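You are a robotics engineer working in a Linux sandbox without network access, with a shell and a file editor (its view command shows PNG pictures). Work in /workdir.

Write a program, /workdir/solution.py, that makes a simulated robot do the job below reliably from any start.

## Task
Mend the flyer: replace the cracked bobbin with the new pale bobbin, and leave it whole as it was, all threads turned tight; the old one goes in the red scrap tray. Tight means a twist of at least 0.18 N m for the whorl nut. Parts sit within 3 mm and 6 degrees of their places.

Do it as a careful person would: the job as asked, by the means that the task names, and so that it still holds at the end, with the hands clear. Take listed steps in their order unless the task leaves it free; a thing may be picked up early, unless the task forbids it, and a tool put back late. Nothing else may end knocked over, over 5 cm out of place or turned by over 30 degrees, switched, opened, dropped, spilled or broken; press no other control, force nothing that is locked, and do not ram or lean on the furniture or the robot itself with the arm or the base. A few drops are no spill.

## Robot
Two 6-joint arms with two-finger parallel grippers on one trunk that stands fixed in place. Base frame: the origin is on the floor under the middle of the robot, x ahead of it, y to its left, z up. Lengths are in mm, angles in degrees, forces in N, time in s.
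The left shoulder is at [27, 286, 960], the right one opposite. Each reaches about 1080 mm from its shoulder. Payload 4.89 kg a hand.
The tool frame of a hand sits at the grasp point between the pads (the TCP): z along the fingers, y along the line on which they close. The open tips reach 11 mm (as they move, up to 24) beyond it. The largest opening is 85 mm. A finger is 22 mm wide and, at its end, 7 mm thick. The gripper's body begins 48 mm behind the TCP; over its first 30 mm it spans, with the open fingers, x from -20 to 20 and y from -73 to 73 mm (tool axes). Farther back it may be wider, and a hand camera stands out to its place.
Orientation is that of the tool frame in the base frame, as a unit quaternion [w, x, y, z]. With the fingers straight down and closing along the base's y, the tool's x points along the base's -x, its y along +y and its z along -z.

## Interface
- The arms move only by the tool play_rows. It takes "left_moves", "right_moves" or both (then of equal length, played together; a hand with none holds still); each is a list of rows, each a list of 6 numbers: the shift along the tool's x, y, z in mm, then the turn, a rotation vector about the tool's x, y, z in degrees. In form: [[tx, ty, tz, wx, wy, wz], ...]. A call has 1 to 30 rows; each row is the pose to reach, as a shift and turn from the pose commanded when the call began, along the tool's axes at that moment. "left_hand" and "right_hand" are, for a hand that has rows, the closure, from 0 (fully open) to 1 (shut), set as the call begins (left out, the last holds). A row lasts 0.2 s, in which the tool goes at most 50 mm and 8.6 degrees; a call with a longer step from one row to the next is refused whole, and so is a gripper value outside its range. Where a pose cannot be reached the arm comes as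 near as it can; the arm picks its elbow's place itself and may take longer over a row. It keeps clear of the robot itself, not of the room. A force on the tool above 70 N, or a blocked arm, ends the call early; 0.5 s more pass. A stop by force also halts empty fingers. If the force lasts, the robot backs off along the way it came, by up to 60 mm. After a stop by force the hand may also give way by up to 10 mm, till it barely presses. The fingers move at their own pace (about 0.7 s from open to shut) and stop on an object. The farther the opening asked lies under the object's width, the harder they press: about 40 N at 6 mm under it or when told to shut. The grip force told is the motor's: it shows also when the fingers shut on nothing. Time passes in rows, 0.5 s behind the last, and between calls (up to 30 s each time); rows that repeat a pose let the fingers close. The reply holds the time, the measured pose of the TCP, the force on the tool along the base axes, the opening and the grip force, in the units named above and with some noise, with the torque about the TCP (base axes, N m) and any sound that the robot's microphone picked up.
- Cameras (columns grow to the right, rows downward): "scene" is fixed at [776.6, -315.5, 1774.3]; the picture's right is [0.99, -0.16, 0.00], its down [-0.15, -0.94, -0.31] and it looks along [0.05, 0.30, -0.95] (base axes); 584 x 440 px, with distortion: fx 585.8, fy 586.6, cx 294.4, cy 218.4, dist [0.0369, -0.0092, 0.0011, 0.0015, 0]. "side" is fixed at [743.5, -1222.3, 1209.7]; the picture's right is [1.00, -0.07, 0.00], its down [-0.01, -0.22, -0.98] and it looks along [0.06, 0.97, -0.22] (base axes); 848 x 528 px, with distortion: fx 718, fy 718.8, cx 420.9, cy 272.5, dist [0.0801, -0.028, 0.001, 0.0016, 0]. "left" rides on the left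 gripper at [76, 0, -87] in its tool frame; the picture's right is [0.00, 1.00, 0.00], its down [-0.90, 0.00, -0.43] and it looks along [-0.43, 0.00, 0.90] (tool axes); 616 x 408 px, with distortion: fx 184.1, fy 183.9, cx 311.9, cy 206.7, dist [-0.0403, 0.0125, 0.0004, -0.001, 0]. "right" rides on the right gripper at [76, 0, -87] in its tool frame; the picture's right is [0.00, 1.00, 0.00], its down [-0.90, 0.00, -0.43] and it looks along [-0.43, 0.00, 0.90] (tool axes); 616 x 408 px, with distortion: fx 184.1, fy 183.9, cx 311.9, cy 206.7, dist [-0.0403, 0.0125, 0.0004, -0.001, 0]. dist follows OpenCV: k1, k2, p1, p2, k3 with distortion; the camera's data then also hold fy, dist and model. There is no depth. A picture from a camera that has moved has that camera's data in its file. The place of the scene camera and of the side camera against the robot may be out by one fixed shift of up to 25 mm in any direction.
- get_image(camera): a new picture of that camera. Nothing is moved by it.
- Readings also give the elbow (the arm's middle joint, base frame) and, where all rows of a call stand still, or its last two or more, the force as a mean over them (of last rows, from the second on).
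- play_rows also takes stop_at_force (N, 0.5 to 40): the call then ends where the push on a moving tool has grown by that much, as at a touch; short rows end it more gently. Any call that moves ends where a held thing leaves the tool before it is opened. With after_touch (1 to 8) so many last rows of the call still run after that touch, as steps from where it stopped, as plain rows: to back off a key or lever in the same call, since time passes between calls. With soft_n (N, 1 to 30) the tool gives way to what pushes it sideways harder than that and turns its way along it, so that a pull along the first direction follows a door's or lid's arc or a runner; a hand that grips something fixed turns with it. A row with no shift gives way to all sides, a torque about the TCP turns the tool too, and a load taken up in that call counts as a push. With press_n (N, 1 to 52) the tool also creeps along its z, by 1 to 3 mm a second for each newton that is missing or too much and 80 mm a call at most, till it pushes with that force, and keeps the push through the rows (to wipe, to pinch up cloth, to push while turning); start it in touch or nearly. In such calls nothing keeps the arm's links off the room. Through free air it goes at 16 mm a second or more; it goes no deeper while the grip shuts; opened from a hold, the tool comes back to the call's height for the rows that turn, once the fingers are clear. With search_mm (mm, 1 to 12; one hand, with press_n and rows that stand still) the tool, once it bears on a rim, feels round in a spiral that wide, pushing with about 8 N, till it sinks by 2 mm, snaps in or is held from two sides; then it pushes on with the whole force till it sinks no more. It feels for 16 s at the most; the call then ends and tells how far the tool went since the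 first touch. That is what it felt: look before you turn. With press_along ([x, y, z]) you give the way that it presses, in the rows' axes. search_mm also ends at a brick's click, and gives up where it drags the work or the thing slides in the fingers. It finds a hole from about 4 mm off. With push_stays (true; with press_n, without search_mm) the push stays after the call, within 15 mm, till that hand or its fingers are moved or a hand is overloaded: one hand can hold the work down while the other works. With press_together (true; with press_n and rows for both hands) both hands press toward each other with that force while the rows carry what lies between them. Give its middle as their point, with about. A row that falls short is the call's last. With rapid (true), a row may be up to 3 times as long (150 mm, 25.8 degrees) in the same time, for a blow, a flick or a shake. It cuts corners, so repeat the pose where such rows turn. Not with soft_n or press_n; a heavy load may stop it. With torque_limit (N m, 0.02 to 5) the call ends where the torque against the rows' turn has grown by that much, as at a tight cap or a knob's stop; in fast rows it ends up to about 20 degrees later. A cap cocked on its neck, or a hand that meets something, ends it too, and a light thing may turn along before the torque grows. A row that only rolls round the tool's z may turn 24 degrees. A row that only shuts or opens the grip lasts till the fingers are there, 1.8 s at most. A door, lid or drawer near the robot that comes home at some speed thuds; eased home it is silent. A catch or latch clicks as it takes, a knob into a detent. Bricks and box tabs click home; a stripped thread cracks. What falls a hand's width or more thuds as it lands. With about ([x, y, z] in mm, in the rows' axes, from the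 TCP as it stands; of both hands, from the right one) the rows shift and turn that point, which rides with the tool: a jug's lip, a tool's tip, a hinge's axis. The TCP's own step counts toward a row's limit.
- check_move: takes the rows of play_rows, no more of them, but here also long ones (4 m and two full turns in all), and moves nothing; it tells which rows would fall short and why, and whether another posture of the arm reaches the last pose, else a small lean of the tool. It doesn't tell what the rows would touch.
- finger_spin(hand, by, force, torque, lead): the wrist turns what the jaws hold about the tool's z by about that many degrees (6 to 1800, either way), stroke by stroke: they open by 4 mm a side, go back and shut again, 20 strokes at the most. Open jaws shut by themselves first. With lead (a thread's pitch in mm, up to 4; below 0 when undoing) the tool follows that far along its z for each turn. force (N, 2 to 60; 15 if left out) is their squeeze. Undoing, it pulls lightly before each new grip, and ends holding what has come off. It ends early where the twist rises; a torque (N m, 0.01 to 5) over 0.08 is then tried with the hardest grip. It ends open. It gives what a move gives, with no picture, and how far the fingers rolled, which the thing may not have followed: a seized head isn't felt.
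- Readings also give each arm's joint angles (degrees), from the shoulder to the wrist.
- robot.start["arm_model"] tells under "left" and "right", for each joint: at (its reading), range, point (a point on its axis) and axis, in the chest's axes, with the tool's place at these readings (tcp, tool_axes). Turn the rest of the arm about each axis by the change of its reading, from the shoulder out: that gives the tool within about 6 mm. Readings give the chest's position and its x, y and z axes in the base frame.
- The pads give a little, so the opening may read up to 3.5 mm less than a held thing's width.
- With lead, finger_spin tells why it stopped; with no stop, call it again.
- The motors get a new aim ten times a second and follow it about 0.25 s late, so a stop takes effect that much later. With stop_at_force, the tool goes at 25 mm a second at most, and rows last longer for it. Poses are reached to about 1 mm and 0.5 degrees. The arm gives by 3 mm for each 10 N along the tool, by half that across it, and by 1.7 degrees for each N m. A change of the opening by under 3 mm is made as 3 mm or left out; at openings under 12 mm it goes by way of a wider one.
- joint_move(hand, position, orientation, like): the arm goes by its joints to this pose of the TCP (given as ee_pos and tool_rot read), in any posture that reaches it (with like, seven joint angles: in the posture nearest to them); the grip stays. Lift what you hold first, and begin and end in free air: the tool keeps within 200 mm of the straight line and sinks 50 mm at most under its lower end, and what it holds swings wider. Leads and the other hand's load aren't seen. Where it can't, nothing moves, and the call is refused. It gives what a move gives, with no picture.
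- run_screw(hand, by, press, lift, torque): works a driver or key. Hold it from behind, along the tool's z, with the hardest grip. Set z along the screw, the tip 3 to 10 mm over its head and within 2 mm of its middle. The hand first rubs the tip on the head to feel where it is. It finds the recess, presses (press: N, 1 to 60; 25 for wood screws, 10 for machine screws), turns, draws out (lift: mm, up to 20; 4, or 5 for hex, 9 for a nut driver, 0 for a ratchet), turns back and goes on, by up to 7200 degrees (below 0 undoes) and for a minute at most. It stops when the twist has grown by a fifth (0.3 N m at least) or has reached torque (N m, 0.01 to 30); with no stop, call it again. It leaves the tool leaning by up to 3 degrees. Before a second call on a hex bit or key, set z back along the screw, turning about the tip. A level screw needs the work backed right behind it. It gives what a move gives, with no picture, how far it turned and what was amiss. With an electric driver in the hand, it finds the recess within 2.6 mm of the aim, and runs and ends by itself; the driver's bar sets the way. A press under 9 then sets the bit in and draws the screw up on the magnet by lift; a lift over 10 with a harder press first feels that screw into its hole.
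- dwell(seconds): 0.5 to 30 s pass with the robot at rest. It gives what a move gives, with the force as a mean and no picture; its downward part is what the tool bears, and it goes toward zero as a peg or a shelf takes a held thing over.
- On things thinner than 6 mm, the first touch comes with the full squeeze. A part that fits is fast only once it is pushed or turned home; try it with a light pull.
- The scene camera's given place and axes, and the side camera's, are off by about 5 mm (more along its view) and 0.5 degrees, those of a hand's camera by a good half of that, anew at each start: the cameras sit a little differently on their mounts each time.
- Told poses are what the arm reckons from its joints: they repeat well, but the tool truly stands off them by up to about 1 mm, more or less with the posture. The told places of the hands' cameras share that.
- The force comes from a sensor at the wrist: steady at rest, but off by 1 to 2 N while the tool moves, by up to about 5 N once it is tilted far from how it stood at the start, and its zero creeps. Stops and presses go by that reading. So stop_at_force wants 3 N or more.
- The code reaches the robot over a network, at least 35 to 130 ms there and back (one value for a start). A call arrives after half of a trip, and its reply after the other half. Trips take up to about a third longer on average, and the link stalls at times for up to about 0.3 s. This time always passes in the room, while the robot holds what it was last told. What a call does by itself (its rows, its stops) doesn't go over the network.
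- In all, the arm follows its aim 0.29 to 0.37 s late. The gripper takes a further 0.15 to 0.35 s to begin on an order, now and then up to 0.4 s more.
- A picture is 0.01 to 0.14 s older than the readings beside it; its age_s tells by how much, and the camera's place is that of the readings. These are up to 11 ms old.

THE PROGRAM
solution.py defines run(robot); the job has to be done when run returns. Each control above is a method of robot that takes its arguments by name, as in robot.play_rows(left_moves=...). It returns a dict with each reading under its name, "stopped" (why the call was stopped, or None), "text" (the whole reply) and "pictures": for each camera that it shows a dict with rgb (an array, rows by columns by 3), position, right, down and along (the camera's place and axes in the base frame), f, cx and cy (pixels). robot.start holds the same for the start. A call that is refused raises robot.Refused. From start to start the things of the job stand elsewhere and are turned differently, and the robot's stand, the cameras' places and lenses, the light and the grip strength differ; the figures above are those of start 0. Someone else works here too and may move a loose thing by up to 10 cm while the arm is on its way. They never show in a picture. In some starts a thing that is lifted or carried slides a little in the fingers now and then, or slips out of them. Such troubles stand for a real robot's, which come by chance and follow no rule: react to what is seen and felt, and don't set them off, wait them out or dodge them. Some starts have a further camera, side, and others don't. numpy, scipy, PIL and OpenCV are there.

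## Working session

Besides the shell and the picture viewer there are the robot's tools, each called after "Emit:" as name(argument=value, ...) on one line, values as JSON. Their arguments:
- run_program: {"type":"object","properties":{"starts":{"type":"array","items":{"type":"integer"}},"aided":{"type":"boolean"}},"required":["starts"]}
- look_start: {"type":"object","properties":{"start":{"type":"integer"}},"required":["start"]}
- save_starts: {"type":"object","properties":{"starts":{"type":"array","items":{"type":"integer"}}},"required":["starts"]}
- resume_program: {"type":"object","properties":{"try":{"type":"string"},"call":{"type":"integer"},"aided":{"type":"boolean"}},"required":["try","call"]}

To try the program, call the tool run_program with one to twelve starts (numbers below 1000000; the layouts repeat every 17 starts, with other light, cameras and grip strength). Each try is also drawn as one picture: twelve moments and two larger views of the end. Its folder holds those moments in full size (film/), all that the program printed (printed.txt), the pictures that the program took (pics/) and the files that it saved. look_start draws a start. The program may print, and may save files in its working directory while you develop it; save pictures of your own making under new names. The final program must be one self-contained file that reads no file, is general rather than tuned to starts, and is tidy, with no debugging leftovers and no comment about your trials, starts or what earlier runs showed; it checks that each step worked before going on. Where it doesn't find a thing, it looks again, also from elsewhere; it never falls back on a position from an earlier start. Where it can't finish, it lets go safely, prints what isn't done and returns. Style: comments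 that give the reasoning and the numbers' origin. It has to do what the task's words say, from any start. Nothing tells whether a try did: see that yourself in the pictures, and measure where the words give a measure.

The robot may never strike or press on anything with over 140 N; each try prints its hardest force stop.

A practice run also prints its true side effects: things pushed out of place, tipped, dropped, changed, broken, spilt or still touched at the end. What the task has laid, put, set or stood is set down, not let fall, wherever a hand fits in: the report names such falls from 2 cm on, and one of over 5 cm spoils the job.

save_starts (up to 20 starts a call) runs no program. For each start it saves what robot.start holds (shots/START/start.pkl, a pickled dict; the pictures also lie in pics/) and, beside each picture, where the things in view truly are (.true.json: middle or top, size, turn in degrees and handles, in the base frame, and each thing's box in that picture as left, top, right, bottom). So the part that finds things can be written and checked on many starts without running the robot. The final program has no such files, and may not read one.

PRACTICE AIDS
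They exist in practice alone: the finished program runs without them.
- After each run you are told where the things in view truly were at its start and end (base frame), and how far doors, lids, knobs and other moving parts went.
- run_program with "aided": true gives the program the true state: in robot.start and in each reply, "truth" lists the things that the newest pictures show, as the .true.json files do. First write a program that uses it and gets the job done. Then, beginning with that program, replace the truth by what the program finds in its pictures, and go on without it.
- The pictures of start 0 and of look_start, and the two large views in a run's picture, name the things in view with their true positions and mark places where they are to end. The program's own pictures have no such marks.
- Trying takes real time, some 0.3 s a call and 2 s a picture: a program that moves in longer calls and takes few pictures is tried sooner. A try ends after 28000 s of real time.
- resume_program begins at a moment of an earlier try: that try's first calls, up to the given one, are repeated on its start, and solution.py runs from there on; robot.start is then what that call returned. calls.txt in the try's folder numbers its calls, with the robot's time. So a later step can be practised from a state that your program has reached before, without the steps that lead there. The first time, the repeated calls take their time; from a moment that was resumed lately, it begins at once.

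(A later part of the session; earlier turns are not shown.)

```bash
cd /workdir && cat src/b_hand.py
```

```text
# -------------------------------------------------------------------------------------- moving

def finger_reach(gap):
    """How far the fingertips stand beyond the TCP; they swing forward as they close."""
    return float(np.interp(gap, [0, 26, 40, 56, 70, 85], [23.8, 23.6, 22.4, 19.7, 16.2, 10.8]))


def lowest_tip(rotation):
    """The middle of the lowest face, edge or corner of the shut fingers' end, in the tool frame."""
    return np.append(-np.clip(8 * rotation[2, :2], -1, 1) * (11, 7), finger_reach(0))


def gripper_pieces(gap):
    """Corners of the gripper's convex pieces in the tool frame: two pads, two links, the body."""
    tip, inner = finger_reach(gap), gap / 2
    pad = list(product((-11, 11), (inner, inner + 7), (tip, tip - 38)))
    link = [(x * side, y, z) for side in (-1, 1) for x, y, z in (
        (11, inner + 8, tip - 12), (13, inner + 22, tip - 40), (13, inner, tip - 38),
        (20, max(inner + 31, 62), -55), (20, 73, -78), (20, 10, -78))]
    body = np.array(list(product((-20, 20), (-40, 40), (-48, -78))))
    return [np.array(piece) * (1, side, 1) for piece in (pad, link) for side in (-1, 1)] + [body]


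@lru_cache
def hand_spheres(gap):
    """The whole hand as spheres (x, y, z, radius) in the tool frame."""
    points = np.vstack([(piece[:, None] + piece).reshape(-1, 3) / 2 for piece in gripper_pieces(gap)])
    housing = [(0, 0, -120, 45), (0, 0, -155, 45), (0, 0, -190, 45), (45, 0, -110, 20)]
    housing += [(*36 * bearing(angle)[:2], -86, 10) for angle in range(0, 360, 20)]
    camera = [(76, y, -97, 22) for y in (-22, 0, 22)]
    return np.vstack([np.pad(np.unique(points, axis=0), ((0, 0), (0, 1))), housing, camera])


def tool_pose(pose, held, closing):
    """The tool's position and rotation at which a part, held so, is at pose."""
    def frame(axis, across):
        normal = unit(np.cross(axis, across))
        return np.column_stack([axis, np.cross(normal, axis), normal])

    rotation = frame(pose.axis, closing) @ frame(held.axis, np.eye(3)[1]).T
    return pose.centre - rotation @ held.centre, rotation


class Hand:
    """One arm with its gripper and camera."""
    # The lengths of the links, from the arm model.
    UPPER_ARM, FOREARM, SIDEWAYS, KNUCKLE, TOOL = 425.0, 392.0, 134.0, 100.0, 242.0
    ROLL_LIMIT = 166.0      # the last joint turns 175 either way
    SENSOR = 140.0          # from the wrist's force sensor to the TCP
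    OPEN = 85.0

    def __init__(self, robot, side):
        self.robot, self.side, self.reply = robot, side, robot.start
        self.sign = 1 if side == "left" else -1
        self.shoulder = np.add(robot.start["chest position"], robot.start["arm_model"][side]["point"][0])
        self.parking = PARKED * (1, self.sign, 1)
        self.mount, self.calibrated = np.zeros(6), False
        self.load, self.held = None, None       # the part in the fingers, and the hold on it

    def reading(self, name):
        return np.array(self.reply[f"{self.side}_{name}"], float)

    @property
    def position(self):
        return self.reading("ee_pos")

    @property
    def rotation(self):
        return Rotation.from_quat(np.roll(self.reading("tool_rot"), -1)).as_matrix()

    @property
    def gap(self):
        return float(self.reading("finger_gap"))

    @property
    def bending(self):
        """The moment at the sensor, as a vector along the sideways push; far less noisy than the force."""
        pointing = self.rotation[:, 2]
        moment = self.reading("moment") + np.cross(pointing, self.reading("contact_force")) * self.SENSOR / 1000
        return np.cross(moment, pointing)

    @property
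    def load_pose(self):
        return Pose(self.position + self.rotation @ self.held.centre, self.rotation @ self.held.axis)

    def note_load(self, pose):
        self.held = Hold((pose.centre - self.position) @ self.rotation, pose.axis @ self.rotation,
                         self.held.width)

    def check_load(self, mishap):
        """If the load is gone, open at once: the fingers would go on shutting, maybe on the spindle."""
        part = self.load
        if part and (abs(self.gap - self.held.width) > 5 or self.reading("grip_force") < 5
                     or "left the tool" in (self.reply["stopped"] or "")):
            self.load = None
            self.play([np.zeros(6)], gap=max(self.held.opening, self.gap + 8))
            raise Setback(f"the {part.name} {mishap}")

    def wrist(self, position, pointing):
        """The wrist's three joints, from the tool back, and the axis of the middle one.

        That axis shrinks from unit length to zero as the wrist nears its singular posture.
        """
        last = position - self.TOOL * pointing
        swing = np.degrees(np.arcsin(min(1.0, self.SIDEWAYS / apart(last, self.shoulder))))
        across = bearing(azimuth(last - self.shoulder) + self.sign * swing + 90)
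        bend = np.cross(pointing, across)
        middle = last - self.KNUCKLE * unit(bend)
        return np.array([last, middle, middle + self.sign * self.SIDEWAYS * across]), bend

    def arm_spheres(self, position, pointing):
        """Wrist and forearm as spheres (x, y, z, radius), with a good margin; the elbow is up."""
        joints, _ = self.wrist(position, pointing)
        span = np.linalg.norm(self.shoulder - joints[2])
        back = (self.shoulder - joints[2]) / span
        cos = (self.FOREARM ** 2 + span ** 2 - self.UPPER_ARM ** 2) / (2 * self.FOREARM * span)
        forearm = cos * back + np.sqrt(1 - cos ** 2) * unit(UP - back[2] * back)
        return np.array([(*point, 85) for point in [*joints, *(joints[2] + np.outer([90, 180], forearm))]])

    def slack(self, position, pointing=-UP):
        """How far the arm is there from being stretched, folded up, singular or at the other's shoulder."""
        joints, bend = self.wrist(position, pointing)
        span = np.linalg.norm(joints[2] - self.shoulder)
        return min(self.UPPER_ARM + self.FOREARM - span, span - 190, 1000 * (np.linalg.norm(bend) - 0.45),
                   apart([position, joints[0]], self.shoulder * (1, -1, 1)).min() - 350)

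    def roll(self, position, rotation):
        """The last joint's angle at a pose, about the tool's z."""
        bend = self.wrist(position, rotation[:, 2])[1]
        return float(np.degrees(np.arctan2(bend @ rotation[:, 1], -bend @ rotation[:, 0])))

    def rolled(self, position, roll, pointing=-UP):
        """The rotation with that angle; at 0 the camera is on the side of the shoulder."""
        back = -unit(self.wrist(position, pointing)[1])
        x = Rotation.from_rotvec(roll * pointing, degrees=True).apply(back)
        return np.column_stack([x, np.cross(pointing, x), pointing])

    def within_reach(self, position, ceiling):
        """The nearest place at that height where the hand can point straight down and rise to ceiling."""
        outward = bearing(azimuth(position - self.shoulder))
        places = (position + shift * outward for shift in sorted(range(-900, 400, 10), key=abs))
        return next(place for place in places
                    if min(self.slack(place), self.slack(at_height(place, ceiling))) > 15)

    def play(self, rows, gap=None, **options):
        """Play rows; True if a touch or a torque that was asked for has ended them."""
        options[f"{self.side}_moves"] = np.asarray(rows, float).tolist()
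        if gap is not None:
            options[f"{self.side}_hand"] = float(np.clip(1 - gap / self.OPEN, 0, 1))
        self.reply = self.robot.play_rows(**options)
        self.check_load("has slipped out of the fingers")
        stopped = self.reply["stopped"]
        if stopped and "asked" not in stopped:
            raise Snag(f"the {self.side} arm was stopped: {stopped}")
        return bool(stopped)

    def grip(self, part, pose, held):
        """Shut the fingers on a part, which is at pose."""
        self.play([np.zeros(6)], gap=0)
        self.load, self.held = part, held
        self.note_load(pose)
        self.check_load("was not between the fingers as they shut")

    def release(self):
        """Open by 8 mm on either side."""
        self.load = None
        self.play([np.zeros(6)], gap=self.gap + 16)

    def move(self, position, rotation=None, step=45.0, **options):
        """Go in a straight line; True if a touch has ended the move.

        The last joint goes straight from its angle to the new one, so it never meets its limits.
        """
        start, before = self.position, self.rotation
        after = before if rotation is None else rotation
        swing = Rotation.align_vectors([after[:, 2]], [before[:, 2]])[0].as_rotvec()
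        rolls = self.roll(start, before), self.roll(position, after)
        for rows in count(int(np.linalg.norm(position - start) / step) + 1):
            shares = np.linspace(0, 1, rows + 1)
            points = start + np.outer(shares, position - start)
            pointing = Rotation.from_rotvec(np.outer(shares, swing)).apply(before[:, 2])
            frames = Rotation.from_matrix(
                list(map(self.rolled, points, np.interp(shares, (0, 1), rolls), pointing)))
            if np.degrees((frames[:-1].inv() * frames[1:]).magnitude()).max() < 8.4:
                break
            if rows > 300:
                raise Stuck(f"the {self.side} arm has no smooth way to {position.round()}")
        for first in range(0, rows, 20):        # 20 rows turn by less than half a turn
            these, origin = slice(first + 1, first + 21), frames[first].inv()
            if self.play(np.hstack([origin.apply(points[these] - points[first]),
                                    (origin * frames[these]).as_rotvec(degrees=True)]), **options):
                return True
            if np.linalg.norm(self.position - points[these][-1]) > 8:
                raise FellShort(f"the {self.side} arm fell short of {position.round()}")
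        return False

    def settle(self, position, rotation, **options):
        """Move, and take out the error that a long move leaves."""
        self.move(position, rotation, **options)
        if np.linalg.norm(self.position - position) > 0.5:
            self.move(position, rotation)

    def back_off(self, distance=STANDOFF):
        self.move(self.position - distance * self.rotation[:, 2], step=15)

    def feel(self, position, rotation=None, step=2.0, force=4.0):
        """Creep toward a place; True at a touch. Rows of 2 mm overrun it by 3 mm, or 10 N."""
        return self.move(position, rotation, step, stop_at_force=force)

    def push(self, depth):
        """Aim deeper along the fingers, and stand still for a mean of the force: 2 to 3 N for each mm."""
        self.play([(0, 0, depth, 0, 0, 0)] * 2)

    def twist(self, angle, step=23.6, lead=0.0, **options):
        """Roll about the tool's z, and advance by lead for each turn; True if a torque has ended it."""
        rows = int(np.ceil(abs(angle) / step))
        each = np.array([0, 0, lead / 360, 0, 0, 1]) * angle / max(rows, 1)
        return any(self.play(np.outer(range(1, min(30, rows - done) + 1), each), **options)
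                   for done in range(0, rows, 30))

    def look(self, past_load=True):
        """A view from the hand's camera, without the gripper and, if wanted, without its load."""
        view = View(self.robot.get_image(camera=self.side)["pictures"][self.side], self.mount)
        for piece in gripper_pieces(self.gap):
            view.mask(self.position + piece @ self.rotation.T)
        if self.load and past_load:
            view.mask(self.load.outline(self.load_pose, view.eye)[0])
        return view
```

```bash
cd /workdir && cat src/c_bench.py
```

```text
# ------------------------------------------------------------------------------- the workplace

class Bench:
    """What is known of the workplace, and the choices that follow from it."""

    def __init__(self, board, flyer, tray):
        self.board, self.flyer, self.tray = board, flyer, tray
        # The heights of the parts on the spindle, and the poses of the others.
        self.stack, self.loose = {part: part.seat for part in (OLD_BOBBIN, SPACER, WHORL, NUT)}, {}
        self.snags = []     # where a hand was as it met something

    @classmethod
    def seen_in(cls, view):
        """The bench if the view shows board, flyer and tray, else None."""
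        middle = view.eye + view.axes[2] * (WORK_HEIGHT - view.eye[2]) / view.axes[2][2]
        board = find_box(view, BLUE, BOARD_SIZE, middle, 450, range(0, 180, 2))
        if not board:
            return None
        flyer, tray = (find_box(view, colour, size, board.top + size[2] * UP, 380, range(0, 180, 4),
                                lambda points: board.inset(points) > 0)
                       for colour, size in ((WOOD, BLOCK_SIZE), (RED, TRAY_SIZE)))
        if not (flyer and tray):
            return None
        bench = cls(board, flyer, tray)
        pose = best_of(search_part(view, NEW_BOBBIN, board.top, 400, [UP], lambda _: bench.level))
        if pose:
            bench.loose[NEW_BOBBIN] = pose
        return bench

    @property
    def level(self):
        return self.board.top[2]

    def set_level(self, level):
        rise = level - self.level
        for point in [self.board.top, self.flyer.top, self.tray.top] + [p.centre for p in self.loose.values()]:
            point[2] += rise

    def on_spindle(self, height):
        return at_height(self.flyer.top, self.level + height)

    def seat(self, part):
        return Pose(self.on_spindle(part.seat), UP)

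    @property
    def poses(self):
        return {part: Pose(self.on_spindle(height), UP) for part, height in self.stack.items()} | self.loose

    def forget(self, part):
        self.stack.pop(part, None)
        self.loose.pop(part, None)

    def remember(self, part, pose):
        if apart(pose.centre, self.flyer.top) < part.bore:
            self.stack[part] = max(part.seat, pose.centre[2] - self.level)
        else:
            self.loose[part] = pose

    def in_tray(self, part):
        return self.tray.inset(self.poses[part].centre) > part.radius

    def floor(self, points, margin=0.0):
        """The height of block, tray floor, board or table under the points."""
        over = [box.inset(points) > -margin for box in (self.flyer, self.tray, self.board)]
        return self.level + np.select(over, [BLOCK_TOP, TRAY_FLOOR, 0], -BOARD_SIZE[2])

    def resting(self, part, point, axis=UP, above=0.0):
        return Pose(at_height(point, self.floor(point) + part.depth_below(axis) + above), axis)

    def room(self, points, but=None):
        """The distance of the points from all that stands on the board, but for one part."""
        fixed = [Box(self.on_spindle(top), self.flyer.yaw, size).distance(points) for top, size in FLYER_BULK]
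        walls = np.maximum(np.abs(self.tray.inset(points) - 2) - 2, points[..., 2] - self.tray.top[2])
        parts = [part.distance(pose, points) for part, pose in self.poses.items() if part is not but]
        return np.min(fixed + [walls] + parts, axis=0)

    @property
    def backward(self):
        return self.board.axes[1] * np.sign(self.board.axes[1] @ self.board.top)

    def behind(self, points):
        """How far the points lie behind the board's far edge."""
        return (points - self.board.top) @ self.backward - BOARD_SIZE[1] / 2

    def before_leaflet(self, points, free=0.0):
        """The least distance of the points from the leaflet, if the table is free so far behind the board."""
        lean = np.radians(LEAFLET_LEAN)
        return ((np.clip(free, *LEAFLET_FOOT) - self.behind(points)) * np.cos(lean)
                + (points[..., 2] - self.level) * np.sin(lean))

    def room_at(self, part, pose, points):
        """The distance of the points from all but the part at pose, behind which the leaflet must be."""
        free = self.behind(pose.centre) + part.radius + 4
        return np.minimum(self.room(points, part), self.before_leaflet(points, free))

    def in_sight(self, points, view):
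        rays = points[:, None] + np.arange(6.0, 220, 4)[:, None] * unit(view.eye - points)[:, None]
        return (self.room(rays).min(axis=1) > 0) & (view.read(view.open, view.project(points)) > 0)

    def fit_box(self, rough, views):
        """A box refined by its edges, as (match, box)."""
        def moved(change):
            return Box(rough.top + (*change[:2], 0), rough.yaw + change[2], rough.size)

        def match(view):
            shown = self.in_sight(points, view)
            return view.edge_match(points[shown], tangents[shown], np.zeros((1, 3)), 1.0)[0]

        fine = moved(fit_edges(views, lambda change, view: moved(change).outline(),
                               lambda change, view, points: self.in_sight(points, view),
                               np.array([10, 10, 5]), (5, 3, 1.5, 1.5)))
        points, tangents = fine.outline()
        return np.median([match(view) for view in views]), fine

    def track(self, box, colour, views):
        """Follow a box; False if the views don't show it.

        It is tried where it was and where its colour shows. A true fit matches by 0.75 or more.
        """
        guesses = [box] + [box_nearby(view, colour, box) for view in views]
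        found = best_of((self.fit_box(guess, views) for guess in guesses if guess), 0.6)
        if found:
            box.top, box.yaw = found.top, found.yaw
        return bool(found)

    def fit_mount(self, views):
        """Find, from views of the flyer, its exact place and how their camera truly sits on the hand.

        False if the views don't agree then, as when the flyer was moved between them.
        """
        def block(change):
            return Box(self.flyer.top + change[6:9], self.flyer.yaw + change[9], BLOCK_SIZE)

        def block_and_nut(change, view):
            nut = Pose(self.on_spindle(NUT.seat) + (*change[6:8], 0), UP)
            top = NUT.circles(nut, view.eye, [(NUT.half, NUT.radius), (NUT.half, NUT.bore)])
            return [np.vstack(pair) for pair in zip(block(change).outline(), top)]

        def shown(_, view, points):
            return (points[:, 2] > self.level + NUT.seat) | self.in_sight(points, view)

        def misses(change):
            points = block(change).outline()[0]
            return np.concatenate([(view.project(points, change[:6]) - view.project(box.outline()[0])).ravel()
                                   for view, box in sighted] + [5 * change / spread])

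        # The camera's told place can put the block 15 mm off, too far to tell which edge is which.
        # So go from the block's colour to its edges, and only then to the small circles of the nut.
        sighted = [(view, box) for view in views if (box := box_nearby(view, WOOD, self.flyer))]
        spread, whole = np.array([3, 3, 4, 0.3, 0.3, 0.3, 15, 15, 0.5, 10]), self.stack.get(NUT) == NUT.seat
        change = least_squares(misses, 0 * spread, loss="cauchy", f_scale=5, x_scale=spread).x
        for model in [lambda change, _: block(change).outline()] + ([block_and_nut] if whole else []):
            self.flyer, change[6:] = block(change), 0
            change = fit_edges(views, model, shown, spread, (5, 4, 2.5, 1.5, 1.5), lambda c: c[:6], change)
        self.flyer = block(change)
        for view in views:
            view.mount = change[:6]
        return agreement(views, NUT, self.seat(NUT)) > LIKELY if whole else self.track(self.flyer, WOOD, views)

    def news(self, part, before, now):
        """The places where the part's colour has turned up between two views, the largest first."""
        grid = self.board.top + square_grid(600, 2)
        grid[..., 2] = self.floor(grid) + part.half
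        changed = (np.abs(cv2.blur(now.tint - before.tint, (3, 3))) > (0.07, 0.07, 0.15)).any(axis=2)
        fresh = (changed & (now.likeness(part.colour) > 0.3)) * now.open
        plan = cv2.morphologyEx(now.read(fresh, now.project(grid)), cv2.MORPH_OPEN, np.ones((3, 3)))
        _, _, stats, middles = cv2.connectedComponentsWithStats(cv2.dilate(plan, np.ones((7, 7))))
        largest = 1 + np.argsort(-stats[1:, cv2.CC_STAT_AREA])
        places = [grid[int(row), int(column)] for column, row in middles[largest]]
        return [place for place in places if self.behind(place) < LEAFLET_FOOT[1]
                and all(apart(place, pose.centre) > other.radius for other, pose in self.loose.items())]

    def possible(self, part, pose):
        """Whether something could bear the part there (unlike its picture on the leaflet), and no
        other part is known to be in that place."""
        support = min(self.room(pose.centre), pose.centre[2] - self.floor(pose.centre, part.radius))
        # Two bobbins keep their middles 39 mm apart, even if they lie flange to barrel.
        taken = any(other.distance(there, pose.centre) < 0
                    or other.steps is part.steps and np.linalg.norm(there.centre - pose.centre) < 39
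                    for other, there in self.poses.items())
        return support < np.hypot(part.radius, part.half) + 3 and not taken

    def find(self, part, views, near):
        """The part's pose, if two of the views agree on it within 30 mm of near; else None."""
        level, rough, floors = [], [], [self.floor]
        if apart(near, self.flyer.top) < 60:        # it may hang on the spindle, or lie on the stack
            rough += [self.seat(part), best_along(views, part, self.seat(part), UP, range(0, 110, 2))]
            level += rough
            floors += [lambda _, top=self.level + height + other.half: top
                       for other, height in self.stack.items()]
        for view in views:
            for floor in floors:
                level += guess_part(view, part, near, 30, part.resting_axes(), floor)
            # One view leaves open how high a propped part lies: the others settle that.
            axes = part.resting_axes() + part.leaning_axes()
            rough += [best_along(views, part, pose, view.eye - pose.centre, range(-30, 50, 2))
                      for pose in guess_part(view, part, near, 30, axes, self.floor, 2.5)]
        # Mostly it lies level. A pose in which it is propped on something must fit clearly better.
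        fitted = ([(1.0, fit_resting(views, part, pose)) for pose in level]
                  + [(0.88, fit_part(views, part, pose, 10 * np.eye(3), 0.2 * np.eye(3), (4, 2.5, 1.5)))
                     for pose in rough])
        found = best_of((credit * agreement(views, part, pose), pose)
                        for credit, pose in fitted if self.possible(part, pose))
        if found and part.reversible and found.axis[2] < 0:
            return Pose(found.centre, -found.axis)
        return found

    def free_spot(self, part, hands):
        """A spot on the board with room around it, off the edges and in reach of the hands."""
        spots = self.board.top + square_grid(350, 15).reshape(-1, 3)
        spots = spots[self.board.inset(spots) > 45]
        slack = np.array([min(hand.slack(spot + height * UP) for hand in hands for height in (20, 285))
                          for spot in spots])
        room = np.min([self.room(spots + 4 * UP, part)] + [apart(spots, snag) for snag in self.snags], axis=0)
        merit = (np.minimum(room, 110) + 3 * np.minimum(room, 70) + 3 * np.minimum(slack, 20)
                 + 0.6 * np.minimum(self.board.inset(spots), 130) - 0.1 * apart(spots, self.flyer.top))
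        return spots[merit.argmax()]

    def way_out(self, part):
        """The level shift that takes a part farthest from what is around it."""
        pose = self.loose[part]
        ways = 35 * np.array([bearing(angle) for angle in range(0, 360, 15)])
        points = pose.centre + np.linspace(0.3, 1, 4)[:, None, None] * ways
        room = np.minimum(self.room_at(part, pose, points), np.abs(self.board.inset(points)))
        return ways[room.sum(axis=0).argmax()]

    def ease(self, hand, part, pose, held, position, rotation):
        """How well the hand can get to a tool pose at the part: the more the better; 0 if not.

        Without a hold, the fingers are shut.
        """
        pointing, roll = rotation[:, 2], hand.roll(position, rotation)
        back = position - STANDOFF * pointing
        way = [position, (position + back) / 2, back, at_height(back, max(back[2], self.travel_height(part)))]
        slack = min(hand.slack(place, pointing) for place in way)
        # A loaded hand has to make do with the hold it has got, so its margins are 4 mm less.
        leeway = 4.0 if hand.load else 0.0
        if slack + leeway < 12 or abs(roll) > Hand.ROLL_LIMIT:
            return 0.0
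        gaps = [held.opening, held.width - 3] if held else [0]
        shape = np.vstack([hand_spheres(gap) for gap in gaps])
        spheres = np.vstack([np.column_stack([place + shape[:, :3] @ rotation.T, shape[:, 3]]) for place in way]
                            + [hand.arm_spheres(place, pointing) for place in way])
        points, radii = spheres[:, :3], spheres[:, 3] + 2.2 - leeway
        room = min(self.room_at(part, pose, points) - radii)
        room -= 4 * sum(apart(snag, position) < 30 for snag in self.snags)
        if min(room, (points[:, 2] - radii - self.floor(points, 2)).min()) < 0:
            return 0.0
        # It also turns as little as it can; an empty hand leaves its wrist the most play.
        wanted = hand.roll(hand.position, hand.rotation) if hand.load else 0
        return min(room, 25) + min(slack, 200) / 20 + (360 - abs(roll - wanted)) / 20

    def approach(self, hand, part, pose, held):
        """The best tool pose for the part at pose, held so, or None. The fingers close about level."""
        spins = Rotation.from_rotvec(np.outer(range(0, 360, 15), pose.axis), degrees=True)
        closings = spins.apply(bearing(azimuth(pose.axis) + 90))
        choices = [tool_pose(pose, held, closing) for closing in closings if abs(closing[2]) < 0.6]
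        ease = [self.ease(hand, part, pose, held, position, rotation) * (1 - abs(rotation[2, 1]))
                if rotation[2, 2] < -0.4 else 0 for position, rotation in choices]
        return choices[np.argmax(ease)] if max(ease) > 0 else None

    def plan(self, part, goals, hands, steepest=180):
        """A hand, a hold and one of the goals such that the part can be taken and put there."""
        pose = self.poses[part]
        for hand, held in product(hands, holds(part, pose.lean, steepest)):
            if self.approach(hand, part, pose, held):
                for goal in goals:
                    if self.approach(hand, part, goal, held):
                        return hand, held, goal
        return None

    def travel_height(self, load=None):
        """The height of the TCP at which the hand and its load pass over the spindle."""
        return self.level + SPINDLE_TIP + max(60, 25 + 2 * load.half if load else 0)


def holds(part, lean=0.0, steepest=180):
    """Ways to hold a part that leans so; those with upright and widely opened fingers first.

    A hand that leans keeps its lower corner off the floor by taking the rim with that corner.
    A bobbin that has rolled against something leaves no room at its rim, but at its barrel.
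    """
    def hold(pitch, height, radius, bite, shift, clearance):
        axis = np.array([np.sin(np.radians(pitch)), 0, -np.cos(np.radians(pitch))])
        return Hold((shift, 0, finger_reach(2 * radius) - bite) - height * axis, axis, 2 * radius, clearance)

    pitches = sorted(range(-steepest, steepest + 1, 10), key=lambda pitch: abs(abs(pitch) - lean))
    bites = part.bite, part.bite / 3
    for clearance, pitch, bite, shift in product((8, 4), pitches, bites, (0, -3, 3, -6, 6)):
        yield hold(pitch, part.rim, part.radius, bite, shift, clearance)
    if part.steps is BOBBIN_STEPS:
        yield from (hold(pitch, 0, part.steps[1][2], 9, 0, 5) for pitch in pitches if 70 <= abs(pitch) <= 110)
```

```bash
cd /workdir && sed -n 1,330p src/d_job.py
```

```text
# ------------------------------------------------------------------------------------- the job

class Job:
    """The steps of the job. The main hand does all work at the spindle."""

    def __init__(self, robot):
        self.robot = robot
        self.hands = [Hand(robot, side) for side in ("right", "left")]      # the main hand first
        self.out = list(self.hands)                                         # those that aren't parked
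        self.bench, self.first_scene = None, None

    @property
    def main(self):
        return self.hands[0]

    # Getting about

    def travel(self, hand, position, rotation=None, gap=None, alone=True):
        """Go up, across and down to a pose, once the other hand is out of the way."""
        if alone:
            self.park(but=hand)
        if hand not in self.out:
            self.out.append(hand)
        height = self.bench.travel_height(hand.load) if self.bench else hand.position[2]
        rotation = hand.rolled(position, 0) if rotation is None else rotation
        if hand.position[2] < height - 3:
            hand.move(at_height(hand.position, height))
        above = at_height(position, max(height, position[2]))
        try:
            hand.move(above, rotation, gap=gap)
        except FellShort:       # a wide swing can bring the wrist up against the trunk: go round
            hand.move(hand.parking, hand.rolled(hand.parking, 0))
            hand.move(above, rotation)
        if position[2] < height:
            hand.move(position, rotation)

    def park(self, but=None):
        for hand in [hand for hand in self.out if hand is not but]:
            self.travel(hand, hand.parking, alone=False)
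            self.out.remove(hand)

    def viewpoint(self, hand, position):
        """The nearest place in reach where the open fingers stay clear of the leaflet."""
        bench = self.bench
        if not bench:
            return hand.within_reach(position, position[2])
        position = position - max(0, bench.behind(position) - 50) * bench.backward
        return hand.within_reach(position, bench.travel_height())

    def look_from(self, hand, position):
        self.travel(hand, self.viewpoint(hand, position), gap=Hand.OPEN)
        return hand.look()

    def look_around(self, hand, position):
        """Four views from around a place: the camera stands 76 mm off the wrist's axis."""
        position = self.viewpoint(hand, position)
        self.travel(hand, position, hand.rolled(position, -135), Hand.OPEN)
        views = [hand.look()]
        for _ in range(3):
            hand.twist(90)
            views.append(hand.look())
        return views

    # Finding things

    def scene(self, mount):
        self.park()
        return View(self.robot.get_image(camera="scene")["pictures"]["scene"], mount)

    def wide_views(self):
        """Views of the whole workplace: the scene camera's, then the hands' from several places."""
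        self.first_scene = self.scene(np.zeros(6))
        yield self.first_scene
        for (x, y), hand in product(((450, 150), (650, 350), (400, 500), (650, 0)), self.hands):
            yield self.look_from(hand, np.array([x, y * hand.sign, PARKED[2]]))

    def survey(self):
        """Find the things, feel the height of the board and calibrate the main hand's camera."""
        bench = self.bench = next(filter(None, map(Bench.seen_in, self.wide_views())), None)
        if not bench:
            raise Stuck("the board with the flyer and the tray is nowhere to be seen")
        self.hands.sort(key=lambda hand: -hand.slack(bench.on_spindle(SPINDLE_TIP + 25)))
        hand, seeming = self.main, bench.board.top.copy()
        spot = bench.free_spot(None, [hand]) + finger_reach(0) * UP
        self.travel(hand, spot + 30 * UP, gap=0)
        if not hand.feel(spot - 50 * UP):
            raise Stuck("the board is not where it seems to be")
        bench.set_level(hand.position[2] - finger_reach(0))
        self.calibrate(hand)
        # The scene camera stands off its told place by as much as it has misplaced the board.
        self.first_scene.mount[:3] = self.first_scene.axes @ (bench.board.top - seeming)
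        if NEW_BOBBIN not in bench.loose:
            self.locate(NEW_BOBBIN)

    def calibrate(self, hand):
        """Find how the camera truly sits on the hand, from the flyer as it is seen from all sides."""
        bench = self.bench
        for height in (300, 400, 350):
            views = [self.look_from(hand, bench.on_spindle(height))]
            bench.flyer = box_nearby(views[0], WOOD, bench.flyer) or bench.flyer
            views += self.look_around(hand, bench.on_spindle(SPINDLE_TIP + 30))
            if bench.fit_mount(views):
                bench.track(bench.board, BLUE, views)
                hand.mount, hand.calibrated = views[0].mount, True
                return
        raise Stuck(f"the {hand.side} camera doesn't show the flyer as it should be")

    def find_again(self, box, colour, name):
        """Look for a box from above its last place, and then from farther off."""
        above = at_height(box.top, self.bench.travel_height())
        if not (self.bench.track(box, colour, [self.look_from(self.main, above)])
                or self.bench.track(box, colour, self.look_around(self.main, above + 100 * UP))):
            raise Stuck(f"the {name} is nowhere to be seen")

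    def views_of(self, part, near, closely):
        """Views from around a place where the part may be, by a hand that gets there."""
        bench = self.bench
        above = at_height(near, bench.level + SPINDLE_TIP + 30)
        hand = min(self.hands, key=lambda hand: max(60, apart(self.viewpoint(hand, above), above)))
        if not hand.calibrated:
            self.calibrate(hand)
        low = self.viewpoint(hand, at_height(near, bench.level + 110 + 2 * part.half))
        hub = low + 70 * UP     # as the wrist turns, the hand sweeps 100 mm around this point
        if closely and min(bench.room(hub), bench.before_leaflet(hub)) > 100:
            above = low
        views = self.look_around(hand, above)
        for box, colour in ((bench.flyer, WOOD), (bench.tray, RED)):
            if apart(box.top, hand.position) < 150:
                bench.track(box, colour, views)
        return views

    def sightings(self, part, places):
        """The spots, within 170 mm of each of the places, where something looks like the part."""
        bench, axes = self.bench, part.resting_axes()
        for place in places:
            pose = best_of((match, pose) for view in self.views_of(part, place, closely=False)
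                           for match, pose in search_part(view, part, place, 170, axes, bench.floor)
                           if bench.possible(part, pose))
            if pose:
                yield pose.centre

    def hints(self, part, last):
        """Places where a lost part may be: about where it was last, on the spindle, where the scene
        has changed, propped on something nearby, and at last anywhere on and around the board."""
        bench = self.bench
        yield last
        yield from self.sightings(part, [last])
        yield bench.flyer.top
        yield from bench.news(part, self.first_scene, self.scene(self.first_scene.mount))[:4]
        views = self.views_of(part, last, closely=False)
        for spot in sorted(last + square_grid(120, 60).reshape(-1, 3), key=lambda spot: apart(spot, last)):
            pose = bench.find(part, views, spot)
            if pose:
                yield pose.centre
        places = [bench.board.top + (along, across, 0) @ bench.board.axes
                  for along, across in product((-280, 0, 280), (-110, 110))]
        yield from self.sightings(part, sorted(places, key=lambda place: apart(place, last)))

    def locate(self, part):
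        """Find a part that has fallen or been moved."""
        bench = self.bench
        last = bench.poses[part].centre if part in bench.poses else self.out[-1].position
        bench.forget(part)
        for near in self.hints(part, last):
            views = self.views_of(part, near, closely=True)
            pose = bench.find(part, views, near)
            if pose and apart(pose.centre, near) > 25:      # it may have been cut off by the area's edge
                pose = bench.find(part, views, pose.centre)
            if pose:
                bench.remember(part, pose)
                return
        raise Stuck(f"the {part.name} is nowhere to be seen")

    def watch_flyer(self, hand):
        if not self.bench.track(self.bench.flyer, WOOD, [hand.look()]):
            raise Setback("the flyer is not under the hand")

    def watch_part(self, hand, part):
        """Note anew the pose of a loose part just before the fingers; False if it lies otherwise.

        In shade or behind another part, one picture may not show it. Then it is looked for from all
        sides, and the hand comes back if it was there after all.
        """
        bench, view, pose = self.bench, hand.look(), self.bench.loose[part]
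        ways_up = [pose.axis] if part.reversible else [pose.axis, -pose.axis]
        seen = best_of(entry for axis in ways_up for entry in search_part(
            view, part, pose.centre, 30, [axis], lambda _, axis=axis: pose.centre[2] - part.depth_below(axis)))
        if seen:
            bench.loose[part] = seen
            return seen.axis @ pose.axis > 0
        posture = hand.position, hand.rotation, hand.gap
        self.locate(part)
        seen = bench.poses[part]
        alike = abs(seen.axis @ pose.axis) if part.reversible else seen.axis @ pose.axis
        if alike < 0.98 or np.linalg.norm(seen.centre - pose.centre) > 5:
            return False
        bench.loose[part] = Pose(seen.centre, pose.axis)
        self.travel(hand, *posture)
        return True

    # Taking and putting

    def approach(self, hand, part, pose, held):
        choice = self.bench.approach(hand, part, pose, held)
        if not choice:
            raise Setback(f"the hand has no room with the {part.name}")
        return choice

    def pick(self, hand, part, held):
        """Take a part. False if it turns out to lie otherwise or elsewhere, which needs another plan."""
        bench, expected = self.bench, self.bench.poses[part]
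        if not hand.calibrated:
            self.calibrate(hand)
        position, rotation = self.approach(hand, part, expected, held)
        hover = position - STANDOFF * rotation[:, 2]
        if part in bench.stack:
            self.travel(hand, at_height(hover, bench.travel_height()), rotation, held.opening)
            self.watch_flyer(hand)
        else:
            self.travel(hand, hover, rotation, held.opening)
            if not self.watch_part(hand, part) or apart(bench.poses[part].centre, expected.centre) > 15:
                return False
        pose = bench.poses[part]
        position, rotation = tool_pose(pose, held, rotation[:, 1])
        hand.move(position - STANDOFF * rotation[:, 2], rotation)
        if hand.feel(position, rotation, step=4, force=5):
            raise Snag(f"the fingers met something on their way to the {part.name}")
        if part is NUT and part in bench.stack:
            self.unscrew()
        else:
            hand.grip(part, pose, held)
            if part in bench.loose:     # the fingers have pushed it to their middle
                hand.note_load(fit_resting([hand.look(past_load=False)], part, pose))
                hand.back_off()
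        bench.forget(part)
        return True

    def lift_off(self, hand):
        """Draw the load off the spindle, if it is on it, without lifting the flyer (10 N)."""
        bench, part, pose = self.bench, hand.load, hand.load_pose
        rise = bench.level + SPINDLE_TIP + 5 + part.half - pose.centre[2]
        if rise < 0 or apart(pose.centre, bench.flyer.top) > 10:
            return
        start, target = hand.position, hand.position + rise * UP
        for _ in range(6):
            if not hand.feel(target, step=5, force=7):
                return
            target = target + 0.5 * unit(at_height(hand.reading("contact_force"), 0))
        hand.feel(start)
        hand.release()
        raise Setback(f"the {part.name} jams on the spindle")

    def set_down(self, hand, goal, early=6.0):
        """Carry the load over a goal just above the floor, lower it till it touches and let go.

        It may touch so much too early; the default is less than the thinnest part's height.
        """
        part = hand.load
        self.lift_off(hand)
        position, rotation = self.approach(hand, part, goal, hand.held)
        self.travel(hand, position - STANDOFF * rotation[:, 2], rotation)
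        if not (hand.feel(position - 4 * UP, rotation, step=4) or hand.feel(position - 40 * UP, force=3)):
            raise Setback(f"nothing bears the {part.name}")
        # The corner of a leaning finger may touch down before the load does.
        if hand.position[2] - (position[2] - LANDING) > early + 14 * np.linalg.norm(rotation[2, :2]):
            raise Snag(f"something is in the way of the {part.name}")
        self.bench.loose[part] = self.bench.resting(part, hand.load_pose.centre, goal.axis)
        hand.release()
        hand.back_off()
        if not self.watch_part(hand, part):
            raise Setback(f"the {part.name} has not stayed where it was put")

    def hand_over(self, giver):
        """Pass the load to the other hand, which takes it from its top, with the fingers crosswise."""
        bench, part = self.bench, giver.load
        taker, held = next(hand for hand in self.hands if hand is not giver), next(holds(part))
        held.centre[2] -= 5     # a deep bite, as a part that was picked up askew may sit 10 degrees off
        if not taker.calibrated:
            self.calibrate(taker)
        best = (0, None, None, None)
        for heading, spin, side in product(range(30, 151, 10), range(0, 360, 45), (-1, 1)):
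            pose = Pose(MEETING, bearing(heading * taker.sign))
            closing = Rotation.from_rotvec(spin * pose.axis, degrees=True).apply(UP)
            giving = tool_pose(pose, giver.held, closing)
            taking = tool_pose(pose, held, side * np.cross(pose.axis, closing))
            ease = min(bench.ease(giver, part, pose, giver.held, *giving),
                       bench.ease(taker, part, pose, held, *taking))
            best = max(best, (ease, pose, giving, taking), key=lambda entry: entry[0])
        ease, pose, giving, taking = best
        if not ease:
            raise Setback("the hands cannot meet")
        position, rotation = taking
        self.travel(giver, *giving)
        self.travel(taker, position + 120 * pose.axis, rotation, held.opening, alone=False)
        giver.settle(*giving)
        taker.move(position + 25 * pose.axis, rotation)
        if taker.feel(position, rotation):
            taker.back_off(120)
            raise Setback("the hands touched each other")
        taker.grip(part, pose, held)
        giver.release()
        giver.back_off(120)
        return taker

    def put_aside(self, hand):
        """Set the load down on a free spot: upright if the hand can, else with its top toward the arm."""
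        bench, part = self.bench, hand.load
        spot = bench.free_spot(part, self.hands)
        best = 3 * UP + unit(hand.shoulder - spot)
        for axis in sorted(part.resting_axes() + [-UP], key=lambda axis: -axis @ best):
            goal = bench.resting(part, spot, axis, LANDING)
            if bench.approach(hand, part, goal, hand.held):
                self.set_down(hand, goal, early=16)     # after a mishap it may sit askew in the fingers
                return
        raise Stuck(f"there is no place for the {part.name}")

    def rearrange(self, part):
        """Bring a part that lies badly or far off a step nearer to standing in both hands' reach."""
        bench = self.bench
        spot, pose = bench.free_spot(part, self.hands), bench.poses[part]
        ends = [pose, Pose(pose.centre, -pose.axis)] if part.reversible and pose.lean > 45 else [pose]
        for axes, end in product(([UP], part.resting_axes()), ends):
            if part in bench.loose:
                bench.loose[part] = end
            plan = bench.plan(part, [bench.resting(part, spot, axis, LANDING) for axis in axes], self.hands)
            if plan:
                hand, held, _ = plan
                if self.pick(hand, part, held):
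```

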